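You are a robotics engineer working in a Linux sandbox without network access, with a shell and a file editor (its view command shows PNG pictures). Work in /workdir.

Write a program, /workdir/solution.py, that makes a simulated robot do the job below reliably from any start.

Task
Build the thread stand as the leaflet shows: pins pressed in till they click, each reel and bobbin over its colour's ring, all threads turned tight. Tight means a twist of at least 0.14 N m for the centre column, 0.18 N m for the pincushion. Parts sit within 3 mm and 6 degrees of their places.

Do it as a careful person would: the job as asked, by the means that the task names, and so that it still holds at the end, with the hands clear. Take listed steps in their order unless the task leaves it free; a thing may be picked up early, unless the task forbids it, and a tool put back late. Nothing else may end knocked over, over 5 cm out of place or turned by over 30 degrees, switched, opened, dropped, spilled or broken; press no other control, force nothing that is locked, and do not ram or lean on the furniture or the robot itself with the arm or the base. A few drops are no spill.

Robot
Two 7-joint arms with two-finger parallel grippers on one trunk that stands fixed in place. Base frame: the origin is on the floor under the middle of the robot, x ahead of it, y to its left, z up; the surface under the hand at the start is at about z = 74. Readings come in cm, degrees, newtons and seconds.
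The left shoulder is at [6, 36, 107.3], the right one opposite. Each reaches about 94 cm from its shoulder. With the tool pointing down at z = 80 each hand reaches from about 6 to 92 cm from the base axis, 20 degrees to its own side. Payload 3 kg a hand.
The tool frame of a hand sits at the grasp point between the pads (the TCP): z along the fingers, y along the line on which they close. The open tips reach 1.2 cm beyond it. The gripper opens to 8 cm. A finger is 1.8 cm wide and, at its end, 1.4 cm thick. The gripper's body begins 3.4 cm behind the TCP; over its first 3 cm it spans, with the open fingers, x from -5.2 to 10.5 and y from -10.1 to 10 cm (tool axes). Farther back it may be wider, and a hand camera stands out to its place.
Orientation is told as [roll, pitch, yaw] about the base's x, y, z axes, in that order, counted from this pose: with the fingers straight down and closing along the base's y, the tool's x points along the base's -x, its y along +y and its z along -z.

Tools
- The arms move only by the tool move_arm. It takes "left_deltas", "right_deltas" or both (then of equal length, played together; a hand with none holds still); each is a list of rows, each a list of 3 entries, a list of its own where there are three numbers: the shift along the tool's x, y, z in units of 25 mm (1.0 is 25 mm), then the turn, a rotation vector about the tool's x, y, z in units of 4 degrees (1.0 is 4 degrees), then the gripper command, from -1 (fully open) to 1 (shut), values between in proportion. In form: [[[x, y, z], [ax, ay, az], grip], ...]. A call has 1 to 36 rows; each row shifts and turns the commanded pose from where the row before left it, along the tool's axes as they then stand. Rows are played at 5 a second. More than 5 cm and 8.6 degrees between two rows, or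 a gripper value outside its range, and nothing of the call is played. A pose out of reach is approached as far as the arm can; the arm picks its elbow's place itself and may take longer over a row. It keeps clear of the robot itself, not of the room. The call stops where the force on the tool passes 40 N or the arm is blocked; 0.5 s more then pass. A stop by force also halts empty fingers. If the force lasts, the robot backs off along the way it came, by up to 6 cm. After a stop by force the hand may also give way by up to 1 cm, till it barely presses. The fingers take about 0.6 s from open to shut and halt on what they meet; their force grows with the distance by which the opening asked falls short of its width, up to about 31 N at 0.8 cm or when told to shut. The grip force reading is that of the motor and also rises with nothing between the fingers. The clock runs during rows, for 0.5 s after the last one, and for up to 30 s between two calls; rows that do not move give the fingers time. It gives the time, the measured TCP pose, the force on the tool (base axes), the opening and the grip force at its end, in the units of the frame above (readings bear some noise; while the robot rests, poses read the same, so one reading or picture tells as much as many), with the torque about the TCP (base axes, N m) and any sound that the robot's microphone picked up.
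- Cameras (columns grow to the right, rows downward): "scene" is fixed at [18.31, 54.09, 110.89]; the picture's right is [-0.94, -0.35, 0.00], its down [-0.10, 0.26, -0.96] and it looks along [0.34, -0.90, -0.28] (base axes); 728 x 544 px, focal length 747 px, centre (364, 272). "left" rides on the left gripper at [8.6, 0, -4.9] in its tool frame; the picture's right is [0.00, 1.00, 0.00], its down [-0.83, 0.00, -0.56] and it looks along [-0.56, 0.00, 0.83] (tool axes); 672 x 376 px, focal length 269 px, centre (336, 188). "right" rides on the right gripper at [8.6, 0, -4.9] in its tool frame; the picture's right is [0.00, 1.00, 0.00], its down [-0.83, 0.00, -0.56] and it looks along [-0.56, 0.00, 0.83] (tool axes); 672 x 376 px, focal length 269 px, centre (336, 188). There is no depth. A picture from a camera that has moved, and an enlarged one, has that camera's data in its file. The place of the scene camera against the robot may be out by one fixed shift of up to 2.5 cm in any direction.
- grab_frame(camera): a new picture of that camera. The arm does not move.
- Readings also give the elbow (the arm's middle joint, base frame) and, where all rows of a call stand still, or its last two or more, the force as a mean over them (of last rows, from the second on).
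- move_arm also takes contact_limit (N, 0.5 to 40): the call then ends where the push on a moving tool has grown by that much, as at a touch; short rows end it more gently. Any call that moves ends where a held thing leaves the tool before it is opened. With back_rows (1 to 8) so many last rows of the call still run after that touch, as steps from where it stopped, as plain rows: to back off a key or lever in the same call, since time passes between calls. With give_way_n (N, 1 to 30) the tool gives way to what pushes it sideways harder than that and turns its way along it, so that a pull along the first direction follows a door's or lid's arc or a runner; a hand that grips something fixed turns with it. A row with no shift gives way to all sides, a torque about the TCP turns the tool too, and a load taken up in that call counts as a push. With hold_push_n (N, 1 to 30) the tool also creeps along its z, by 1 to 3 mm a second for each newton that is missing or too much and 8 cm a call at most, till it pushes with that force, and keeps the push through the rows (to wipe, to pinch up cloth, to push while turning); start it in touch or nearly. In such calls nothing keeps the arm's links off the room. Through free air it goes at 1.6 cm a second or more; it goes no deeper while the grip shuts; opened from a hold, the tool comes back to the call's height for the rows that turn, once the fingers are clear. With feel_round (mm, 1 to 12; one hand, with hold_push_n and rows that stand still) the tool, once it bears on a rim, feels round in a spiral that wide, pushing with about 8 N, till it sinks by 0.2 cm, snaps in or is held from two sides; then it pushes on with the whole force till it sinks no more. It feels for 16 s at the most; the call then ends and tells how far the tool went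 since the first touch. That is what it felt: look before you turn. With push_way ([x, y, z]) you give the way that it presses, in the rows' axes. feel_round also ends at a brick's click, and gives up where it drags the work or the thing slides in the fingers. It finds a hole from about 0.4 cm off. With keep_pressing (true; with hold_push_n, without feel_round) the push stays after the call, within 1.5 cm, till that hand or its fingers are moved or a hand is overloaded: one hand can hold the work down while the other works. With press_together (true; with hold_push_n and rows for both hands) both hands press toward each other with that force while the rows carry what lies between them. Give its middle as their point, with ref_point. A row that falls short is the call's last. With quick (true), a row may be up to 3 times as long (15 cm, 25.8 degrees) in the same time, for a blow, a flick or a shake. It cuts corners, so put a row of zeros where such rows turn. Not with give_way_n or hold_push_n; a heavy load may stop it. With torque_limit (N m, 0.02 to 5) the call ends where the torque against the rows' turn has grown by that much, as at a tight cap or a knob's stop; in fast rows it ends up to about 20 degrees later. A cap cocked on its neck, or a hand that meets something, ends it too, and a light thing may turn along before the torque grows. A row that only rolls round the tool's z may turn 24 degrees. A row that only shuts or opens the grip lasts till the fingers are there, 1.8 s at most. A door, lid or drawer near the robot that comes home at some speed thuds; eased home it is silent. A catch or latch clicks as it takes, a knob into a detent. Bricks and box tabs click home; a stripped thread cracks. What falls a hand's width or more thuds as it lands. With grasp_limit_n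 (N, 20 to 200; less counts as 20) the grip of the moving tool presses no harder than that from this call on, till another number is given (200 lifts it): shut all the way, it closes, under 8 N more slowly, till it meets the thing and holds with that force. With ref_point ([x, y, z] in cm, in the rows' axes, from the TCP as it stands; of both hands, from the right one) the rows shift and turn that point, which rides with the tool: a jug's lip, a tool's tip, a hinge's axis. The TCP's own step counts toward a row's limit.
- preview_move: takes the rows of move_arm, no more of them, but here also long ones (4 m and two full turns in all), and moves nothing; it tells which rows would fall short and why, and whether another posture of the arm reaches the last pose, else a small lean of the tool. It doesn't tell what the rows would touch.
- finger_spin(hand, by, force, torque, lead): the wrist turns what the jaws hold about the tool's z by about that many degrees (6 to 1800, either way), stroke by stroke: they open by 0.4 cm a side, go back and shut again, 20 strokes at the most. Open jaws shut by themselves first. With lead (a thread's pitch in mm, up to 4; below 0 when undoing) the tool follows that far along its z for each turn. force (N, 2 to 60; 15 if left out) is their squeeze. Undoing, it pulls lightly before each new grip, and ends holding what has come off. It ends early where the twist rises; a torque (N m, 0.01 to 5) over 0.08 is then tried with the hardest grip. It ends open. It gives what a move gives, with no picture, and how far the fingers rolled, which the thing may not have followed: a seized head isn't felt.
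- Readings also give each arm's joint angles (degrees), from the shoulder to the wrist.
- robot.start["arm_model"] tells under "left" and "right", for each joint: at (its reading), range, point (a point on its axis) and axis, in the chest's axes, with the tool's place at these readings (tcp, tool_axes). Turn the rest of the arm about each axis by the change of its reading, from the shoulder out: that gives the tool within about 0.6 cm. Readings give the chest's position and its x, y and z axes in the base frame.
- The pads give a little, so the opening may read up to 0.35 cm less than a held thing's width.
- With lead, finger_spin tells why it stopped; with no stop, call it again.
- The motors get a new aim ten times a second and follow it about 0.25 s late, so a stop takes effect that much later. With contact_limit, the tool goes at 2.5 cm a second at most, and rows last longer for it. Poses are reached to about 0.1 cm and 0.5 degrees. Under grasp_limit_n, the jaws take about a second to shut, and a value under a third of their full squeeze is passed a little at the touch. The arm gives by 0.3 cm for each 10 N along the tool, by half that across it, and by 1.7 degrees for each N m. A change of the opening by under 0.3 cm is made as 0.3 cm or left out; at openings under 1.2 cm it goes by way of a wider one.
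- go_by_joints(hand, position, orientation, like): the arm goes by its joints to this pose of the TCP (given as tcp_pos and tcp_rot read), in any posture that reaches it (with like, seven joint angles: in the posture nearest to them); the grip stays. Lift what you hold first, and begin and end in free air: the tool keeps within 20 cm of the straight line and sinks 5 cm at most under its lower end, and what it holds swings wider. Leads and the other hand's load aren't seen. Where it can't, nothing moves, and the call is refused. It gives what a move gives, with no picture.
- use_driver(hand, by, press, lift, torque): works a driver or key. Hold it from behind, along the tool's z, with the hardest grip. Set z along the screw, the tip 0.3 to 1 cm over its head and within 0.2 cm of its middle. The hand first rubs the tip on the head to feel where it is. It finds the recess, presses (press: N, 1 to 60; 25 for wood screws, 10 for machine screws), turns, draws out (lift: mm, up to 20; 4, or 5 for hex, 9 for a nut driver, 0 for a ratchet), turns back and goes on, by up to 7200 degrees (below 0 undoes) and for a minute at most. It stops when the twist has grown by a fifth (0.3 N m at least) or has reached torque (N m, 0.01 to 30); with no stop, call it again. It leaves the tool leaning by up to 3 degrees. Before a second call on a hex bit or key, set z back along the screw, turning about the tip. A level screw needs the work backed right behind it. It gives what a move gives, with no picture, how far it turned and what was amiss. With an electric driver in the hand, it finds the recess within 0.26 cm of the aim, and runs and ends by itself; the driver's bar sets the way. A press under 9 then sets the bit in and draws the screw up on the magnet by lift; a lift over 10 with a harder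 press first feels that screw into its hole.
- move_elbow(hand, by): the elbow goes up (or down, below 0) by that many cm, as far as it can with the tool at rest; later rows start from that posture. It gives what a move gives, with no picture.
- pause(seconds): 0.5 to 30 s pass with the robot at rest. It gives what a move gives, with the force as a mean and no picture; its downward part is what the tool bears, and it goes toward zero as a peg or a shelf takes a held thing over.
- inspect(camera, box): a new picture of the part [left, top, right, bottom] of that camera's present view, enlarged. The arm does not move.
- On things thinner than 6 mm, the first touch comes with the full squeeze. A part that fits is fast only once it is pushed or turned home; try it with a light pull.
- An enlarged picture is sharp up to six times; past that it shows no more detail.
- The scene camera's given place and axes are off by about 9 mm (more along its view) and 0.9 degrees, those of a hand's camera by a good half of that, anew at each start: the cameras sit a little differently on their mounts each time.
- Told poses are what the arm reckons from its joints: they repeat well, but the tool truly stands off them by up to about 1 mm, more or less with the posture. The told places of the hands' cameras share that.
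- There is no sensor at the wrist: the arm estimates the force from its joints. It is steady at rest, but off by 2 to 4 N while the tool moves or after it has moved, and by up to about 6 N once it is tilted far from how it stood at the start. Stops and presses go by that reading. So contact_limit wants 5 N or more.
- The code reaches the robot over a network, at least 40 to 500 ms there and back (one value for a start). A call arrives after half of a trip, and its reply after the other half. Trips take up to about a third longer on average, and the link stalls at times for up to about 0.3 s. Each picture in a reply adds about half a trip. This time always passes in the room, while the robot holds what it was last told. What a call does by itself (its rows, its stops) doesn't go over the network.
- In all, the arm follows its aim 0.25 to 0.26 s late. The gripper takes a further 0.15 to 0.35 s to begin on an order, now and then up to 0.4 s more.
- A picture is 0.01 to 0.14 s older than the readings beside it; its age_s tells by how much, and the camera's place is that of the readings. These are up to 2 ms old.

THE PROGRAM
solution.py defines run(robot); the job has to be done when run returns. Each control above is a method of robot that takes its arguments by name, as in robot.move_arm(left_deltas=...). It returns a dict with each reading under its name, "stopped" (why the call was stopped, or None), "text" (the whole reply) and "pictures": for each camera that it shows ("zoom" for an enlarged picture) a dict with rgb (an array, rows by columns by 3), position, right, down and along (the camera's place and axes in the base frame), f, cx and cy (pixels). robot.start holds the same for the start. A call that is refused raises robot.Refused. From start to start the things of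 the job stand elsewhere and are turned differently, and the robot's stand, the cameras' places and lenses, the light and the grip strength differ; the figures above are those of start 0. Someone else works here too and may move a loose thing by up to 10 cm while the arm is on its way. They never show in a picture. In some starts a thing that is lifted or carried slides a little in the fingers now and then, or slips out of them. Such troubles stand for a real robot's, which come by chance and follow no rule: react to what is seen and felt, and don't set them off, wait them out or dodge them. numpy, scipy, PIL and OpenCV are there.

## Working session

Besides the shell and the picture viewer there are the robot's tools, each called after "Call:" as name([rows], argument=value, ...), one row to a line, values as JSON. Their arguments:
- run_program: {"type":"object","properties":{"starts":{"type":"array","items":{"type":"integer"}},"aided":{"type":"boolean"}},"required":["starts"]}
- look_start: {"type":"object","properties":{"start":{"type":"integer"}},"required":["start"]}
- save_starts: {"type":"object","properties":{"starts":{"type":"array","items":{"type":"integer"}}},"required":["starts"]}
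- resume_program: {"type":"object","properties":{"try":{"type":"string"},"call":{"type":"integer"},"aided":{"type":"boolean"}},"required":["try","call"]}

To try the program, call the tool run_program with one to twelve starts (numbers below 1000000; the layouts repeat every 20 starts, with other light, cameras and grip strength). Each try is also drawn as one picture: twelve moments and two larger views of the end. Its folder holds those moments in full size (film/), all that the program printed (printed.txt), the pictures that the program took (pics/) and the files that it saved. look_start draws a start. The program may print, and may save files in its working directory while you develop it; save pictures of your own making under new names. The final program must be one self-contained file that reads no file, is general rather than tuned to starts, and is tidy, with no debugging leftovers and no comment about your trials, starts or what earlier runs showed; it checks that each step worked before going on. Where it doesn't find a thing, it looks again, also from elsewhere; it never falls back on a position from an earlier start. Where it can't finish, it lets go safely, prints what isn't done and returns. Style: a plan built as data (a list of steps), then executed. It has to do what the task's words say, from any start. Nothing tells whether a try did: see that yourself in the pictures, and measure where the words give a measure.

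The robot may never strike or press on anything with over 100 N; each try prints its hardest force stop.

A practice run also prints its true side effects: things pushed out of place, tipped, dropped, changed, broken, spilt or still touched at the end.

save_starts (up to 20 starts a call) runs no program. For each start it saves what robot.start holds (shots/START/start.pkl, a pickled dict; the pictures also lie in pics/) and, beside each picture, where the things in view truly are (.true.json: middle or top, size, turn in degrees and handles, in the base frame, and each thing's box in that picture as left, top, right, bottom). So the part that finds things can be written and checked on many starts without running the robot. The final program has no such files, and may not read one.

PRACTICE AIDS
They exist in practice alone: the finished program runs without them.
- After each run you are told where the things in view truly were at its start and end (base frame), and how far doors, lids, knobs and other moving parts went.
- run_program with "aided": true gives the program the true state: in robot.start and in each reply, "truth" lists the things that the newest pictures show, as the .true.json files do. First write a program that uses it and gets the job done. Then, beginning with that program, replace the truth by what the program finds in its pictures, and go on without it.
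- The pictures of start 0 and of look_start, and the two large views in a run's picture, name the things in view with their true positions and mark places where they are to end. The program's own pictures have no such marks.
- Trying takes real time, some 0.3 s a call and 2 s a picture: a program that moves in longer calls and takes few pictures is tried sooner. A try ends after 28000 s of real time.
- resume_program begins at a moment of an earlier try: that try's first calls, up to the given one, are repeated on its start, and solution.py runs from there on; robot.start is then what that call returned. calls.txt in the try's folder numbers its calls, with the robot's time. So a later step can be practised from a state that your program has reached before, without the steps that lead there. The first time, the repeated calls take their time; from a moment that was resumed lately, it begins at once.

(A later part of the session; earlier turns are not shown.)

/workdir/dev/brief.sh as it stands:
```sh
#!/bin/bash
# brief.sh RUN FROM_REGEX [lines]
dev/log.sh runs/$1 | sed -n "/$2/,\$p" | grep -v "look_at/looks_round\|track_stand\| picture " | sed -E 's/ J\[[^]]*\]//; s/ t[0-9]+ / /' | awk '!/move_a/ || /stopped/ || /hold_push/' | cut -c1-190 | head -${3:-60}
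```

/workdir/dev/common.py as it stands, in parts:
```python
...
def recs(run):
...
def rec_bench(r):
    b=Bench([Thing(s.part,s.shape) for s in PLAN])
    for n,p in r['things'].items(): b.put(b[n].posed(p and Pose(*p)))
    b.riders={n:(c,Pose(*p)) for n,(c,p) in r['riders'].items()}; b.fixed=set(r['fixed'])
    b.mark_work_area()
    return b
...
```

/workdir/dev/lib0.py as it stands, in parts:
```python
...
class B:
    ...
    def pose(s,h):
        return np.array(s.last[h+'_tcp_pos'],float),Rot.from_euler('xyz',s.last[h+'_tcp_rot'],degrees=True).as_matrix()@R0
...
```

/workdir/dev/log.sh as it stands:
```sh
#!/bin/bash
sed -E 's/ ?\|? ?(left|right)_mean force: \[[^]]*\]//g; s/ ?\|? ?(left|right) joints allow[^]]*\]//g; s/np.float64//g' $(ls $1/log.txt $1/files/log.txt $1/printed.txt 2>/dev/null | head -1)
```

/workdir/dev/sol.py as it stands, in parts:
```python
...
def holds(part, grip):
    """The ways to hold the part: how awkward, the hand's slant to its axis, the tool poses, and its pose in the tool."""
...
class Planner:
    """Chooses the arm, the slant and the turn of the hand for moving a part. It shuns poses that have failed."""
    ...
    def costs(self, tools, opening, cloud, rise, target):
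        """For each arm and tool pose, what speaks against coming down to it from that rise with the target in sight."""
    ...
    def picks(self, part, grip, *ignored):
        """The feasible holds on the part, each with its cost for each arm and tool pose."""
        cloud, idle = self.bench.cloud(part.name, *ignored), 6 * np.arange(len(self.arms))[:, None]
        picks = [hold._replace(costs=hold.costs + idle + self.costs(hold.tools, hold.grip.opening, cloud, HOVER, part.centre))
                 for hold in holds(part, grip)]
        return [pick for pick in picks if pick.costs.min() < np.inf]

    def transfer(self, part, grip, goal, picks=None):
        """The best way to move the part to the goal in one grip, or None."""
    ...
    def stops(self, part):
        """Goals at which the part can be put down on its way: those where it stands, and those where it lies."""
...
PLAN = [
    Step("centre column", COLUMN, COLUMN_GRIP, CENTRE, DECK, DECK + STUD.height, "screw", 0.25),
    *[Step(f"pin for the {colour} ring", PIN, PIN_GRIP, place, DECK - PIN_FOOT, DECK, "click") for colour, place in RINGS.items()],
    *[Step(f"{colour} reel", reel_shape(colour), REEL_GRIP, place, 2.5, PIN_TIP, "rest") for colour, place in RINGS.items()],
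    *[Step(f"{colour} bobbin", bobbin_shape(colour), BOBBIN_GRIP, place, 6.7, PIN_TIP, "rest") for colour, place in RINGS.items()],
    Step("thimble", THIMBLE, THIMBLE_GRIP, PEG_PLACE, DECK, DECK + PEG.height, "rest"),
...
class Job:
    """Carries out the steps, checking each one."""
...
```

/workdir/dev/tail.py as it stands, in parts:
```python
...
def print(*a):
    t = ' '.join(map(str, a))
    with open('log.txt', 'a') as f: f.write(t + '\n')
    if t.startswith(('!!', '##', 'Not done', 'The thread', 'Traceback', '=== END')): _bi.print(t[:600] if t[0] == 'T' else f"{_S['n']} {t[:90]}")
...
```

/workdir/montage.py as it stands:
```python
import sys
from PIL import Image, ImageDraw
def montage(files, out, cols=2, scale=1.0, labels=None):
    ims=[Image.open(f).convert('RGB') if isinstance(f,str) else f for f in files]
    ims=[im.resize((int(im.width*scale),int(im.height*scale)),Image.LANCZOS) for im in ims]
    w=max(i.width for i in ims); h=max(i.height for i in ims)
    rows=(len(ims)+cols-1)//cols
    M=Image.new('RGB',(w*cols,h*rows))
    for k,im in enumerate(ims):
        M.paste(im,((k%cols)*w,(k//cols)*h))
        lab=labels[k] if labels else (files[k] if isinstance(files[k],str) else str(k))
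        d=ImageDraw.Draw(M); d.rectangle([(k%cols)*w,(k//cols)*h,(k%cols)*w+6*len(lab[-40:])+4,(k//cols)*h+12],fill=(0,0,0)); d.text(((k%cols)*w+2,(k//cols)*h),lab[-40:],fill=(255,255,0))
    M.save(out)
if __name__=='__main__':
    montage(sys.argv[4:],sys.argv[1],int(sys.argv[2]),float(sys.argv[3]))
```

```bash
cd /workdir/dev && cat common.py; cat t47.py; cat t53.py
```

```text
import sys,time,pickle,glob,os; sys.path.insert(0,'/workdir/dev'); sys.path.insert(0,'/workdir')
from sol import *
from PIL import Image, ImageDraw
from montage import montage
def overlay(pic,things,scale=1,spacing=0.12,color=(0,255,0),mask=False):
    rgb=np.float32(pic.raw)
    if mask:
        near=np.min(list(pic.layers.values()),0).repeat(2,0).repeat(2,1)[:pic.size[1],:pic.size[0]]; rgb[np.isfinite(near)]*=0.6
    im=Image.fromarray(np.clip(rgb,0,255).astype(np.uint8)).resize(tuple(int(v*scale) for v in pic.size),Image.LANCZOS); d=ImageDraw.Draw(im)
    for t in things:
        if t is None or t.pose is None or not hasattr(t.shape,'marks'): continue
        m=t.shape.marks(t.pose,pic.eye,spacing); W=t.pose.at(m.points)
        px,dep=pic.project(W); ok=pic.shows(W,t.name)
        for (u,v),w,o in zip((px+0.5)*scale,m.weights,ok):
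            if o: d.point([u,v],fill=color if w>0.9 else (255,0,255))
    return im
SH={'centre column':COLUMN,'reel pin':PIN,'thimble':THIMBLE,'button dish':DISH,'pincushion':CUSHION}
for h in RINGS: SH[h+' reel']=reel_shape(h); SH[h+' bobbin']=bobbin_shape(h)
def truth_thing(t):
    n=t['name']; c=np.array(t['centre'],float); sh=SH.get(n)
    if sh is None: return None
    fr=turn('z',t['yaw'])@turn('y',t['tilt'])
    o=c-fr@sh.middle
    if t['tilt']==0 and abs(o[2]-74)<0.15: o[2]=74
    return Thing(n,sh,Pose(o,fr))
def load(f):
    D=pickle.load(open(f,'rb')); w=8 if '009_' in f else 0
    D['pics']=[(k,Picture(s,np.zeros(6),(1,1,1),fingers_at(Pose(*tp),w))) for k,s,tp in D['shots']]
    return D
def loadcal(f):
    D=load(f); mount,bal=pickle.load(open(f.replace('data.pkl','cal.pkl'),'rb'))
    for k,p in D['pics']: p.remount(mount); p.rebalance(bal)
    D['W']={n:Pose(o,fr) for n,o,fr in pickle.load(open(f.replace('data.pkl','world.pkl'),'rb'))}
    D['P']=lambda *ks:[p for k,p in D['pics'] if k in ks]
    return D
def crop(p,things,c,r=48,scale=3):
    u,v=p.project(c)[0]; return overlay(p,things,scale,0.25).crop(tuple(int(scale*x) for x in (u-r,v-r,u+r,v+r)))

def plan_view(b,marks=(),title='',k=6):
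    im=Image.new('RGB',(90*k,70*k),'white'); d=ImageDraw.Draw(im)
    xy=lambda p:((25-p[1])*k,(97-p[0])*k)
    for t in b.known():
        for p in t.skin:
            g=int(np.clip((p[2]-74)*20,0,255)); d.point(xy(p),fill=(g,100,255-g))
    for p in marks:
        u,v=xy(p); d.ellipse([u-3,v-3,u+3,v+3],outline='red')
    d.text((3,3),title,fill='black'); return im
def grid(ims,cols,path):
    w=max(i.width for i in ims); h=max(i.height for i in ims); rows=(len(ims)+cols-1)//cols
    G=Image.new('RGB',(w*cols,h*rows),'gray')
    for n,i in enumerate(ims): G.paste(i,(n%cols*w,n//cols*h))
    G.save(path)

def recs(run):
    import json
    run=glob.glob(f'/workdir/runs/{run}*')[0]; out={}
    for r in pickle.load(open(run+'/recs.pkl','rb')):
        r['dir']=run; out[r['n']]=r
    files={}
    for j in glob.glob(run+'/pics/*.json'):
        if 'true' in j: continue
        d=json.load(open(j)); files[(tuple(d['position']),round(d['f'],1),d.get('age_s'))]=j[:-5]+'.png'
    for r in out.values():
        s=r['shot']; r['file']=files.get((tuple(s['position']),round(s['f'],1),s.get('age_s')))
    return out
def rec_pic(r,mount=None,balance=None):
    shot=dict(r['shot'],rgb=np.array(Image.open(r['file']).convert('RGB')))
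    if 'lens' in r: shot['position']=r['lens']
    return Picture(shot,r['mount'] if mount is None else mount,r['balance'] if balance is None else balance,fingers_at(Pose(*r['tool']),r['width']))
def rec_bench(r):
    b=Bench([Thing(s.part,s.shape) for s in PLAN])
    for n,p in r['things'].items(): b.put(b[n].posed(p and Pose(*p)))
    b.riders={n:(c,Pose(*p)) for n,(c,p) in r['riders'].items()}; b.fixed=set(r['fixed'])
    b.mark_work_area()
    return b
def rec_load(r,b): return r['load'] and b[r['load'][0]].posed(Pose(*r['load'][1]))
# planner on fallen pins
from common import *
from t43 import case
np.set_printoptions(precision=1,suppress=True,linewidth=220)
class R: start=pickle.load(open('/workdir/shots/0/start.pkl','rb'))
def tilt(t): return np.degrees(np.arctan2(t.frame[2, 0], -t.frame[2, 2]))
def chain_plan(b,step):
    job=Job(R); job.bench=b; pl=Planner(b,job.arms,job.planner.grips); msg=''
    for k in range(7):
        t0=time.time(); goal=job.seat(step); t=pl.next_move(b[step.part],goal)
        if not t: return msg+' FAIL (%.0fs)'%(time.time()-t0)
        if isinstance(t,Shove): msg+=f' | SHOVE {t.arm.side[0]} c{t.cost:.1f} {t.end.origin-t.start.origin} z{t.start.height:.1f} tilt{tilt(t.start):.0f} ({time.time()-t0:.0f}s)'; b.put(t.part); continue
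        where='seat' if t.goal is goal else ('bed' if not standing(t.goal.pose) else 'deck' if b.over_deck(t.goal.pose.origin) else 'up')
        load=t.pick.inverse()@t.part.pose
        msg+=f' | {"" if t.part.name==step.part else t.part.name+" "}{t.arm.side[0]} c{t.cost:.1f} tilt{tilt(t.pick):.0f} roll{roll_of(t.pick):.0f} sl{angle_between(load.axis,-UP):.0f}{' PINCH' if t.grip.top is None else ''} ->{where} ({time.time()-t0:.0f}s)'
        if t.goal is goal: return msg
        b.put(t.part.posed(t.goal.pose))
    return msg+' LOOP'
if __name__=='__main__':
  for c in pickle.load(open('pins.pkl','rb'))[int(sys.argv[1])::2]:
    b=rec_bench(c['wide'][0]); name=c['name']; step=[s for s in PLAN if s.part==name][0]
    for e in PLAN[:PLAN.index(step)]: b.mount(e.part,'base',Pose((*e.place,e.height)))
    b.put(b[name].posed(Pose(*c['others'][name])))
    print(c['s'],name[12:15],b[name].centre,round(angle_between(b[name].pose.axis,UP)),chain_plan(b,step),flush=True)
from t48 import *
from t47 import chain_plan
R9=recs('023_start49'); r=R9[max(R9)]; b=rec_bench(r); b.put(b['centre column'].posed(Pose((58.46,-22.36,75.6),turn('z',-89)@turn('y',90)))); print(chain_plan(b,PLAN[0]),flush=True)
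c=pickle.load(open('pins.pkl','rb'))[0]; b,name,step=setup(c); print(chain_plan(b,step),flush=True)
R8=recs('023_start48'); b=rec_bench(R8[254]); b.put(b['yellow bobbin'].posed(Pose((65,-19.5,76.2)))); print(chain_plan(b,PLAN[11]),flush=True)
```

```bash
cd /workdir/dev && cat > t55.py <<'EOF'
from common import *
from t47 import R, tilt, chain_plan
RR=recs('024_start54'); n=min(k for k in RR if k>=633); r=RR[n]; b=rec_bench(r)
b.work_area=rec_bench(RR[min(k for k in RR if k>=33)]).work_area
part=b['pincushion']; print(n,part.pose.origin,part.pose.axis)
job=Job(R); job.bench=b; pl=Planner(b,job.arms,job.planner.grips); step=PLAN[-1]
for h in holds(part,step.grip): print('hold',h.slant,len(h.tools),h.costs)
for p in pl.picks(part,step.grip): print(p.slant,p.costs.min())
up,beds=pl.stops(part); print([u.pose.origin for u in up])
for u in up[:3]: print(pl.transfer(part,step.grip,u))
EOF
python t55.py
```

```text
633 [ 59.7 -41.4  76.2] [-0.9 -0.4 -0. ]
hold -45 5 0.0
hold -55 5 0.0
hold 65 5 0.0
hold -65 5 0.0
hold 78 5 0.0
hold -78 5 0.0
hold 90 5 0.0
hold -90 5 0.0
hold 105 5 0.0
hold -105 5 0.0
hold 120 5 0.0
hold -120 5 0.0
hold 135 5 0.0
hold -45 5 0.36
hold -55 5 0.36
hold 65 5 0.36
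hold -65 5 0.36
hold 78 5 0.36
hold -78 5 0.36
hold 90 5 0.36
hold -90 5 0.36
hold 105 5 0.36
hold -105 5 0.36
hold 120 5 0.36
hold -120 5 0.36
hold 135 5 0.36
-55 1.3765704125528493
90 0.7645800900987745
105 1.0146664299246098
-45 2.618226123042488
-55 1.7180825932711064
65 2.6742443462863807
-65 2.386690595356353
78 2.4219902219939597
90 1.1255309324100207
-90 3.32337262657214
105 1.2491062449856587
-105 2.829764173430288
120 3.2303110202327616
[array([ 60. , -43.2,  74. ]), array([ 67.4, -44.7,  74. ]), array([ 74.8, -44.7,  74. ]), array([ 55.5, -23.8,  74. ]), array([ 80.7, -37.2,  74. ]), array([ 55.5, -16.3,  74. ]), array([ 82.2, -29.8,  74. ]), array([ 60. , -10.4,  74. ])]
None
None
None
```

```bash
cd /workdir && dev/brief.sh 024_start54 '=== centre column call 32' 70; for r in runs/02[0-4]_*; do [ -f $r/log.txt ] && grep -h "lower .* lead 1.00" $r/log.txt; done | awk '{print $4}' | sort -n | awk '{k=int($1*20+100.5)-100; c[k]++} END{for(k in c) print k/20, c[k]}' | sort -n | tr '\n' ';'
```

```text
=== centre column call 32 wall 188
   next_move centre column right cost 2.4 yaw 51 tilt 0 roll 0 RELAY [83.07 -42.26 75.58] ax[-0.17 0.98 0.00] (7s)
   refit centre column True [80.88 -40.45 75.51] ax[0.63 0.78 -0.00] [0.77 1.00 1.00] 
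   pick centre column held [4.31 0.00 0.01] ax[-1.00 0.00 0.00] (10s)
## FORCED DROP of centre column after row 10 of 10 at [82.07 -37.25 76.65]
!! the centre column slipped out of the fingers
=== centre column call 43 wall 207
   seek centre column True [82.94 -42.32 75.55] ax[-0.13 0.99 -0.00] [0.72 1.00 3.00] (5s)
   refit centre column True [82.92 -42.33 75.57] ax[-0.12 0.99 0.00] [0.77 0.98 2.00] 
   next_move centre column right cost 2.2 yaw 97 tilt -0 roll 0 RELAY [83.07 -42.26 75.58] ax[-0.17 0.98 0.00] (7s)
   refit centre column True [82.93 -42.30 75.57] ax[-0.13 0.99 0.00] [0.76 0.99 1.00] 
   pick centre column held [4.27 0.00 0.07] ax[-1.00 -0.00 -0.00] (8s)
=== centre column call 64 wall 242
   next_move centre column right cost 4.3 yaw 100 tilt 45 roll 0 RELAY [80.70 -37.24 74.00] ax[0.00 0.00 1.00] 
   refit centre column True [83.82 -42.20 75.61] ax[-0.17 0.99 0.00] [0.91 1.00 0.91] 
!! the centre column lies otherwise than the grip was planned for
=== centre column call 66 wall 247
   next_move centre column right cost 2.2 yaw -80 tilt 0 roll 0 RELAY [83.07 -42.26 75.58] ax[-0.17 0.98 0.00] (9s)
   refit centre column True [83.84 -42.18 75.61] ax[-0.17 0.99 0.00] [0.71 1.00 1.00] 
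   pick centre column held [-5.77 0.00 -0.03] ax[1.00 -0.00 0.00] (9s)
=== centre column call 74 wall 268
   next_move centre column right cost 4.4 yaw 100 tilt 45 roll 0 RELAY [82.18 -37.24 74.00] ax[0.00 0.00 1.00] 
   refit centre column True [83.77 -42.30 75.70] ax[-0.17 0.99 0.00] [0.89 1.00 0.91] 
!! the centre column lies otherwise than the grip was planned for
=== centre column call 76 wall 274
   next_move centre column right cost 2.2 yaw -80 tilt 0 roll 0 RELAY [83.07 -42.26 75.58] ax[-0.17 0.98 0.00] (9s)
   refit centre column True [83.74 -42.16 75.70] ax[-0.17 0.99 0.00] [0.66 1.00 1.00] 
   pick centre column held [-5.74 -0.00 -0.00] ax[1.00 0.00 0.00] (9s)
=== centre column call 84 wall 297
   next_move centre column right cost 4.5 yaw 100 tilt 45 roll 0 RELAY [82.18 -37.24 74.00] ax[0.00 0.00 1.00] 
   refit centre column True [83.26 -42.47 75.71] ax[-0.18 0.98 0.00] [0.87 1.00 0.91] 
   pick centre column held [3.61 -0.00 4.60] ax[-0.71 -0.00 -0.71] (7s)
   92 r move_e {'by': 30} [81.97 -37.97 81.00] [0.0 -44.8 80.2] F[2 2 -0] w2.32 right hand out of reach, approached as far as the arm can: row 1
   measure_load [3.32 -0.00 4.88] ax[-0.71 -0.00 -0.71] [0.56 1.00 0.44] 
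   lower True above -0.10 lead 0.00 gap -0.10 foot [-0.05 0.03] load [3.32 -0.00 4.88] 
=== centre column call 97 wall 318
   next_move centre column right cost 1.5 yaw 0 tilt 0 roll 0 direct 
   refit centre column True [82.09 -37.44 74.00] ax[0.00 0.00 1.00] [0.71 1.00 1.00] 
   pick centre column held [0.01 0.00 8.05] ax[-0.00 0.00 -1.00] (6s)
   measure_load [0.08 -0.00 8.05] ax[-0.00 0.00 -1.00] [0.77 1.00 0.84] 
  107 r move_a12 {'contact_limit': 7} [68.30 -26.96 84.77] [0.0 -0.1 -4.3] F[1 -1 2] w3.08 stopped in row 9 (right hand): touch
   lower True above 0.52 lead 1.40 gap 0.00 foot [-0.04 -0.03] load [0.08 -0.00 8.05] 
  108 r finger {'by': 720.0, 'force': 20, 'torque': 0.25, 'lead': 1.25} [68.21 -26.94 84.55] [-0.2 -0.9 -5.2] F[-1 -0 -1] w4.80 fingers rolled: 720.0 | strokes: 6
  109 r finger {'by': 720.0, 'force': 20, 'torque': 0.25, 'lead': 1.25} [68.17 -26.93 84.35] [-0.9 -0.9 -4.9] F[0 -1 -0] w4.81 fingers rolled: 720.0 | strokes: 6
  110 r finger {'by': 720.0, 'force': 20, 'torque': 0.25, 'lead': 1.25} [68.18 -26.92 84.37] [-0.5 -0.9 -20.1] F[-1 -1 -0] w4.81 fingers rolled: 2.0 | strokes: 2 | stopped: the twist at the 
=== pin for the green ring call 111 wall 395
   next_move pin for the green ring right cost 1.9 yaw 80 tilt 0 roll 0 direct 
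   refit pin for the green ring True [74.48 -11.33 74.60] ax[0.00 -0.00 1.00] [0.72 1.00 1.00] 
   pick pin for the green ring held [-0.02 0.00 6.63] ax[0.00 -0.00 -1.00] (7s)
   measure_load [-0.01 -0.01 6.63] ax[0.00 -0.00 -1.00] [0.62 1.00 0.81] 
  123 r move_a9 {'contact_limit': 7} [63.28 -32.09 82.51] [0.2 0.0 76.2] F[-2 -1 -2] w0.49 stopped in row 6 (right hand): touch
   lower False above 0.68 lead 1.00 gap 0.00 foot [0.00 -0.00] load [-0.01 -0.01 6.63] 
   measure_load [0.20 0.01 6.36] ax[0.00 -0.00 -1.00] [0.62 1.00 0.85] 
  128 r move_a9 {'contact_limit': 7} [63.34 -31.86 82.88] [-0.3 0.1 76.2] F[-1 0 0] w0.49 stopped in row 4 (right hand): touch
   lower False above 1.32 lead 1.00 gap 0.00 foot [0.00 -0.08] load [0.20 0.01 6.36] 
  132 r move_a9 {'contact_limit': 7} [63.33 -31.89 82.89] [0.2 0.0 76.2] F[1 0 -2] w0.49 stopped in row 4 (right hand): touch
   lower False above 1.33 lead 1.00 gap 0.00 foot [-0.02 -0.02] load [0.20 0.01 6.36] 
  135 r move_a9 {'contact_limit': 7} [63.34 -31.69 82.89] [-0.2 0.1 76.2] F[0 0 -1] w0.49 stopped in row 3 (right hand): touch
   lower False above 1.33 lead 1.00 gap 0.00 foot [0.17 -0.03] load [0.20 0.01 6.36] 
  138 r move_a9 {'contact_limit': 7} [63.23 -31.84 82.88] [0.3 0.5 76.2] F[0 1 0] w0.49 stopped in row 4 (right hand): touch
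   lower False above 1.32 lead 1.00 gap 0.00 foot [-0.05 0.10] load [0.20 0.01 6.36] 
  142 r move_a9 {'contact_limit': 7} [63.23 -31.71 82.88] [-0.3 0.1 76.2] F[2 -1 1] w0.49 stopped in row 3 (right hand): touch
   lower False above 1.32 lead 1.00 gap 0.00 foot [0.12 0.06] load [0.20 0.01 6.36] 
  145 r move_a9 {'contact_limit': 7} [63.39 -32.02 82.36] [0.4 0.0 76.2] F[-0 -1 1] w0.49 stopped in row 6 (right hand): touch
   lower False above 0.80 lead 1.00 gap 0.00 foot [-0.13 -0.09] load [0.20 0.01 6.36] 
   measure_load [0.37 -0.00 6.21] ax[0.00 -0.00 -1.00] [0.58 1.00 0.88] 
   measure_load [0.37 -0.02 6.21] ax[0.00 -0.00 -1.00] [0.57 1.00 0.87] 
  154 r move_a10 {'contact_limit': 7} [63.45 -31.54 82.86] [-0.2 0.1 76.2] F[0 1 -0] w0.49 stopped in row 4 (right hand): touch
   lower False above 1.45 lead 1.00 gap 0.00 foot [0.16 -0.08] load [0.37 -0.02 6.21] 
  157 r move_a10 {'contact_limit': 7} [63.29 -31.52 82.84] [0.1 0.0 76.2] F[-1 -0 2] w0.49 stopped in row 4 (right hand): touch
0.15 1;0.35 1;0.4 1;0.45 1;0.5 4;0.55 4;0.6 1;0.7 3;0.8 5;0.85 22;0.9 54;0.95 23;1.05 1;1.3 3;1.35 2;1.4 7;1.45 2;
```

```bash
cd /workdir && dev/brief.sh 024_start54 '=== pin for the blue ring call 195' 40; dev/brief.sh 024_start54 '=== pin for the red ring call 274' 22;  dev/brief.sh 024_start54 '=== button dish call 549' 40
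```

```text
=== pin for the blue ring call 195 wall 519
   seek pin for the blue ring True [74.16 -16.59 76.48] ax[-0.10 -1.00 -0.00] [0.47 0.79 3.00] (16s)
   refit pin for the blue ring True [74.16 -16.58 76.58] ax[-0.09 -1.00 -0.01] [0.56 0.57 2.00] 
   seek pin for the blue ring True [74.17 -16.58 76.53] ax[-0.09 -1.00 -0.00] [0.51 0.66 5.95] (22s)
   refit pin for the blue ring True [74.19 -16.57 76.52] ax[-0.09 -1.00 -0.02] [0.57 0.58 2.00] 
   seek pin for the blue ring True [74.18 -16.58 76.50] ax[-0.10 -1.00 -0.00] [0.51 0.66 8.94] (37s)
   refit pin for the blue ring True [74.18 -16.59 76.54] ax[-0.09 -1.00 -0.01] [0.57 0.58 2.00] 
   next_move PINCH pin for the blue ring right cost 7.8 yaw 175 tilt -0 roll 1 RELAY [66.55 -12.63 74.77] ax[-0.17 0.98 0.00] (19s)
   refit pin for the blue ring True [74.09 -16.89 76.54] ax[-0.10 -1.00 -0.01] [0.54 0.63 1.00] 
   pick pin for the blue ring held [0.01 -1.13 1.59] ax[-0.00 1.00 -0.00] (11s)
=== pin for the blue ring call 228 wall 677
   next_move pin for the blue ring left cost 13.5 yaw -80 tilt -25 roll 0 RELAY [66.25 -20.03 75.20] ax[0.00 0.00 1.00] (8s)
   refit pin for the blue ring True [66.59 -12.37 74.84] ax[-0.19 0.98 -0.00] [0.68 0.49 1.00] 
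!! the pin for the blue ring lies otherwise than the grip was planned for
=== pin for the blue ring call 231 wall 693
   next_move pin for the blue ring right cost 2.0 yaw 101 tilt 0 roll 0 RELAY [60.62 -18.60 74.77] ax[-0.17 0.98 0.00] (19s)
   refit pin for the blue ring True [66.62 -12.60 74.84] ax[-0.18 0.98 -0.00] [0.64 0.52 1.00] 
   pick pin for the blue ring held [4.44 -0.00 0.61] ax[-1.00 -0.00 -0.00] (13s)
=== pin for the blue ring call 241 wall 729
   next_move pin for the blue ring right cost 3.7 yaw 100 tilt 45 roll 0 RELAY [70.22 -33.81 75.20] ax[0.00 0.00 1.00] 
   refit pin for the blue ring True [60.57 -18.50 74.90] ax[-0.19 0.98 -0.00] [0.56 0.85 1.00] 
   pick pin for the blue ring held [2.53 -0.00 3.84] ax[-0.71 -0.00 -0.70] (4s)
   measure_load [2.41 0.01 3.97] ax[-0.71 -0.00 -0.70] [0.38 1.00 0.65] 
  251 r move_a9 {'contact_limit': 7} [70.91 -34.70 80.19] [0.0 -45.3 125.9] F[1 1 -1] w0.43 stopped in row 8 (right hand): touch
   lower True above 0.49 lead 1.00 gap 0.00 foot [0.03 -0.05] load [2.41 0.01 3.97] 
=== pin for the blue ring call 252 wall 749
   refit pin for the blue ring True [70.35 -33.73 75.69] ax[0.00 0.00 1.00] [0.46 1.00 1.00] 
   pick pin for the blue ring held [0.01 0.00 6.64] ax[0.00 0.00 -1.00] (7s)
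  258 r move_a8 {'hold_push_n': 20} [70.52 -33.89 81.54] [0.3 -0.1 -39.8] F[-1 -4 17] w0.49 heard: snap
=== pin for the yellow ring call 259 wall 759
   next_move pin for the yellow ring right cost 1.8 yaw 90 tilt -0 roll 0 direct 
  262 r go_by_ {'position': [48.77638087876686, -14.21429705119466, 107.29], 'orientation': [0, 0, 26.9787801064694], 'like': [26.978780106469397, -11.51924486798978, -0.0, 131.2982223264905
   refit pin for the yellow ring True [74.41 -1.33 74.60] ax[0.00 -0.00 1.00] [0.66 1.00 1.00] 
   pick pin for the yellow ring held [0.05 -0.00 6.76] ax[-0.00 -0.00 -1.00] (9s)
   measure_load [0.09 -0.01 6.76] ax[-0.00 -0.00 -1.00] [0.64 1.00 0.80] 
  272 r move_a10 {'contact_limit': 7} [73.30 -21.70 82.49] [0.0 -0.3 86.0] F[1 1 0] w0.47 stopped in row 9 (right hand): touch
   lower True above 0.53 lead 1.00 gap 0.00 foot [0.06 -0.04] load [0.09 -0.01 6.76] 
  273 r move_a8 {'hold_push_n': 20} [73.44 -21.66 81.94] [-0.2 -0.3 86.0] F[-5 -0 20] w0.49 heard: snap
=== pin for the red ring call 274 wall 783
   next_move pin for the red ring right cost 2.1 yaw 70 tilt 0 roll 0 direct 
=== pin for the red ring call 274 wall 783
   next_move pin for the red ring right cost 2.1 yaw 70 tilt 0 roll 0 direct 
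  277 r go_by_ {'position': [47.523816792691264, -11.911531631622559, 107.29], 'orientation': [0, 0, 30.108213761437963], 'like': [30.108213761437963, -11.519244867989768, -0.0, 131.29822232
   refit pin for the red ring True [74.42 3.62 74.60] ax[0.00 -0.00 1.00] [0.73 1.00 1.00] 
   refit yellow reel False [69.40 0.06 74.00] ax[0.00 0.00 1.00] [0.00 0.05 1.00] 
!! not in the expected place: yellow reel
=== pin for the red ring call 279 wall 791
   seek yellow reel True [66.22 6.80 74.00] ax[0.00 0.00 1.00] [0.90 0.97 2.35] 
   refit yellow reel True [66.20 6.76 74.00] ax[0.00 0.00 1.00] [0.93 1.00 2.00] 
   next_move pin for the red ring right cost 2.0 yaw 70 tilt 0 roll 0 direct 
   refit pin for the red ring True [74.41 3.67 74.60] ax[0.00 -0.00 1.00] [0.72 1.00 1.00] 
   pick pin for the red ring held [-0.01 0.00 6.57] ax[0.01 -0.00 -1.00] (6s)
   measure_load [0.04 -0.01 6.57] ax[0.01 -0.00 -1.00] [0.69 1.00 0.82] 
  302 r move_a9 {'contact_limit': 7} [66.33 -19.98 82.33] [0.1 0.5 66.2] F[1 1 -1] w0.49 stopped in row 7 (right hand): touch
   lower True above 0.56 lead 1.00 gap 0.00 foot [-0.01 -0.00] load [0.04 -0.01 6.57] 
  303 r move_a8 {'hold_push_n': 20} [66.42 -19.87 81.76] [-0.1 0.2 66.2] F[-2 2 20] w0.49 heard: snap
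=== green reel call 304 wall 827
   next_move green reel right cost 4.9 yaw -150 tilt 22 roll 0 direct 
  307 r go_by_ {'position': [47.59705454457398, -12.038276612826326, 107.29], 'orientation': [0, 0, 29.933481549121947], 'like': [29.93348154912194, -11.519244867989704, -0.0, 131.2982223264
   refit green reel True [78.97 5.98 74.00] ax[0.00 0.00 1.00] [0.91 0.92 1.00] 
   pick green reel held [-1.41 0.00 3.49] ax[0.37 0.00 -0.93] (11s)
   measure_load [-1.37 -0.00 3.51] ax[0.37 0.00 -0.93] [0.87 1.00 0.92] 
=== button dish call 549 wall 1266
   seek button dish True [71.51 -40.11 74.00] ax[0.00 0.00 1.00] [0.66 1.00 2.69] 
   refit button dish True [71.48 -40.37 74.00] ax[0.00 0.00 1.00] [0.45 0.95 1.89] 
   next_move button dish right cost 2.4 yaw 90 tilt -0 roll 0 direct 
   refit button dish False [71.48 -40.37 74.00] ax[0.00 -0.00 1.00] [0.38 0.36 0.87] 
!! not in the expected place: button dish
=== button dish call 563 wall 1285
   seek button dish True [71.45 -40.12 74.00] ax[0.00 0.00 1.00] [0.68 1.00 2.76] 
   refit button dish True [71.47 -40.34 74.00] ax[0.00 0.00 1.00] [0.44 0.95 1.87] 
   next_move button dish right cost 2.4 yaw 90 tilt -0 roll 0 direct 
   refit button dish False [71.47 -40.34 74.00] ax[0.00 -0.00 1.00] [0.38 0.36 0.87] 
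!! not in the expected place: button dish
=== button dish call 577 wall 1304
   seek button dish True [71.42 -40.07 74.00] ax[0.00 0.00 1.00] [0.65 1.00 2.75] 
   refit button dish True [71.59 -40.32 74.00] ax[0.00 0.00 1.00] [0.43 0.91 1.87] 
   seek button dish True [71.27 -40.12 75.32] ax[0.02 -0.30 0.95] [0.86 0.98 5.86] (11s)
   refit button dish True [71.28 -40.12 75.32] ax[0.02 -0.30 0.95] [0.88 0.98 1.99] 
   next_move button dish right cost 2.3 yaw 94 tilt -17 roll 0 direct 
   refit button dish True [71.28 -40.13 75.32] ax[0.02 -0.30 0.95] [0.78 0.41 0.94] 
   pick button dish held [0.02 4.60 2.11] ax[-0.00 -0.00 -1.00] (6s)
   measure_load [0.06 4.50 2.11] ax[-0.00 -0.00 -1.00] [0.69 0.95 0.77] 
   lower True above 0.12 lead 1.70 gap 0.10 foot [-0.01 -0.02] load [0.06 4.50 2.11] 
=== pincushion call 610 wall 1363
   next_move pincushion right cost 1.5 yaw 20 tilt 0 roll 0 direct 
   refit pincushion True [59.15 -43.41 74.00] ax[0.00 -0.00 1.00] [0.84 0.96 1.00] 
   pick pincushion held [-0.03 -0.00 2.92] ax[-0.00 0.00 -1.00] (6s)
## FORCED DROP of pincushion after row 14 of 20 at [61.79 -39.76 89.81]
!! the pincushion slipped out of the fingers
=== pincushion call 618 wall 1373
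   seek pincushion True [59.75 -41.41 76.12] ax[-0.90 -0.44 -0.01] [0.77 0.90 3.00] (6s)
   refit pincushion True [59.72 -41.42 76.16] ax[-0.90 -0.44 -0.01] [0.86 0.98 2.00] 
   next_move red bobbin right cost 4.9 yaw 160 tilt 22 roll 0 RELAY [83.66 -8.89 74.00] ax[0.00 0.00 1.00] (11s)
   refit red bobbin True [86.65 -13.79 74.00] ax[0.00 0.00 1.00] [0.87 1.00 1.00] 
   pick red bobbin held [-0.60 0.00 1.48] ax[0.37 -0.01 -0.93] (10s)
## FORCED DROP of red bobbin after row 5 of 5 at [83.83 -8.93 76.03]
!! the red bobbin slipped out of the fingers
=== pincushion call 641 wall 1414
   seek red bobbin True [83.92 -9.10 74.00] ax[0.00 0.00 1.00] [0.90 1.00 3.00] 
   refit red bobbin True [83.91 -9.09 74.00] ax[0.00 0.00 1.00] [0.93 1.00 2.00] 
   next_move red bobbin right cost 3.9 yaw 10 tilt -12 roll 0 RELAY [83.66 -10.38 74.00] ax[0.00 0.00 1.00] (10s)
```

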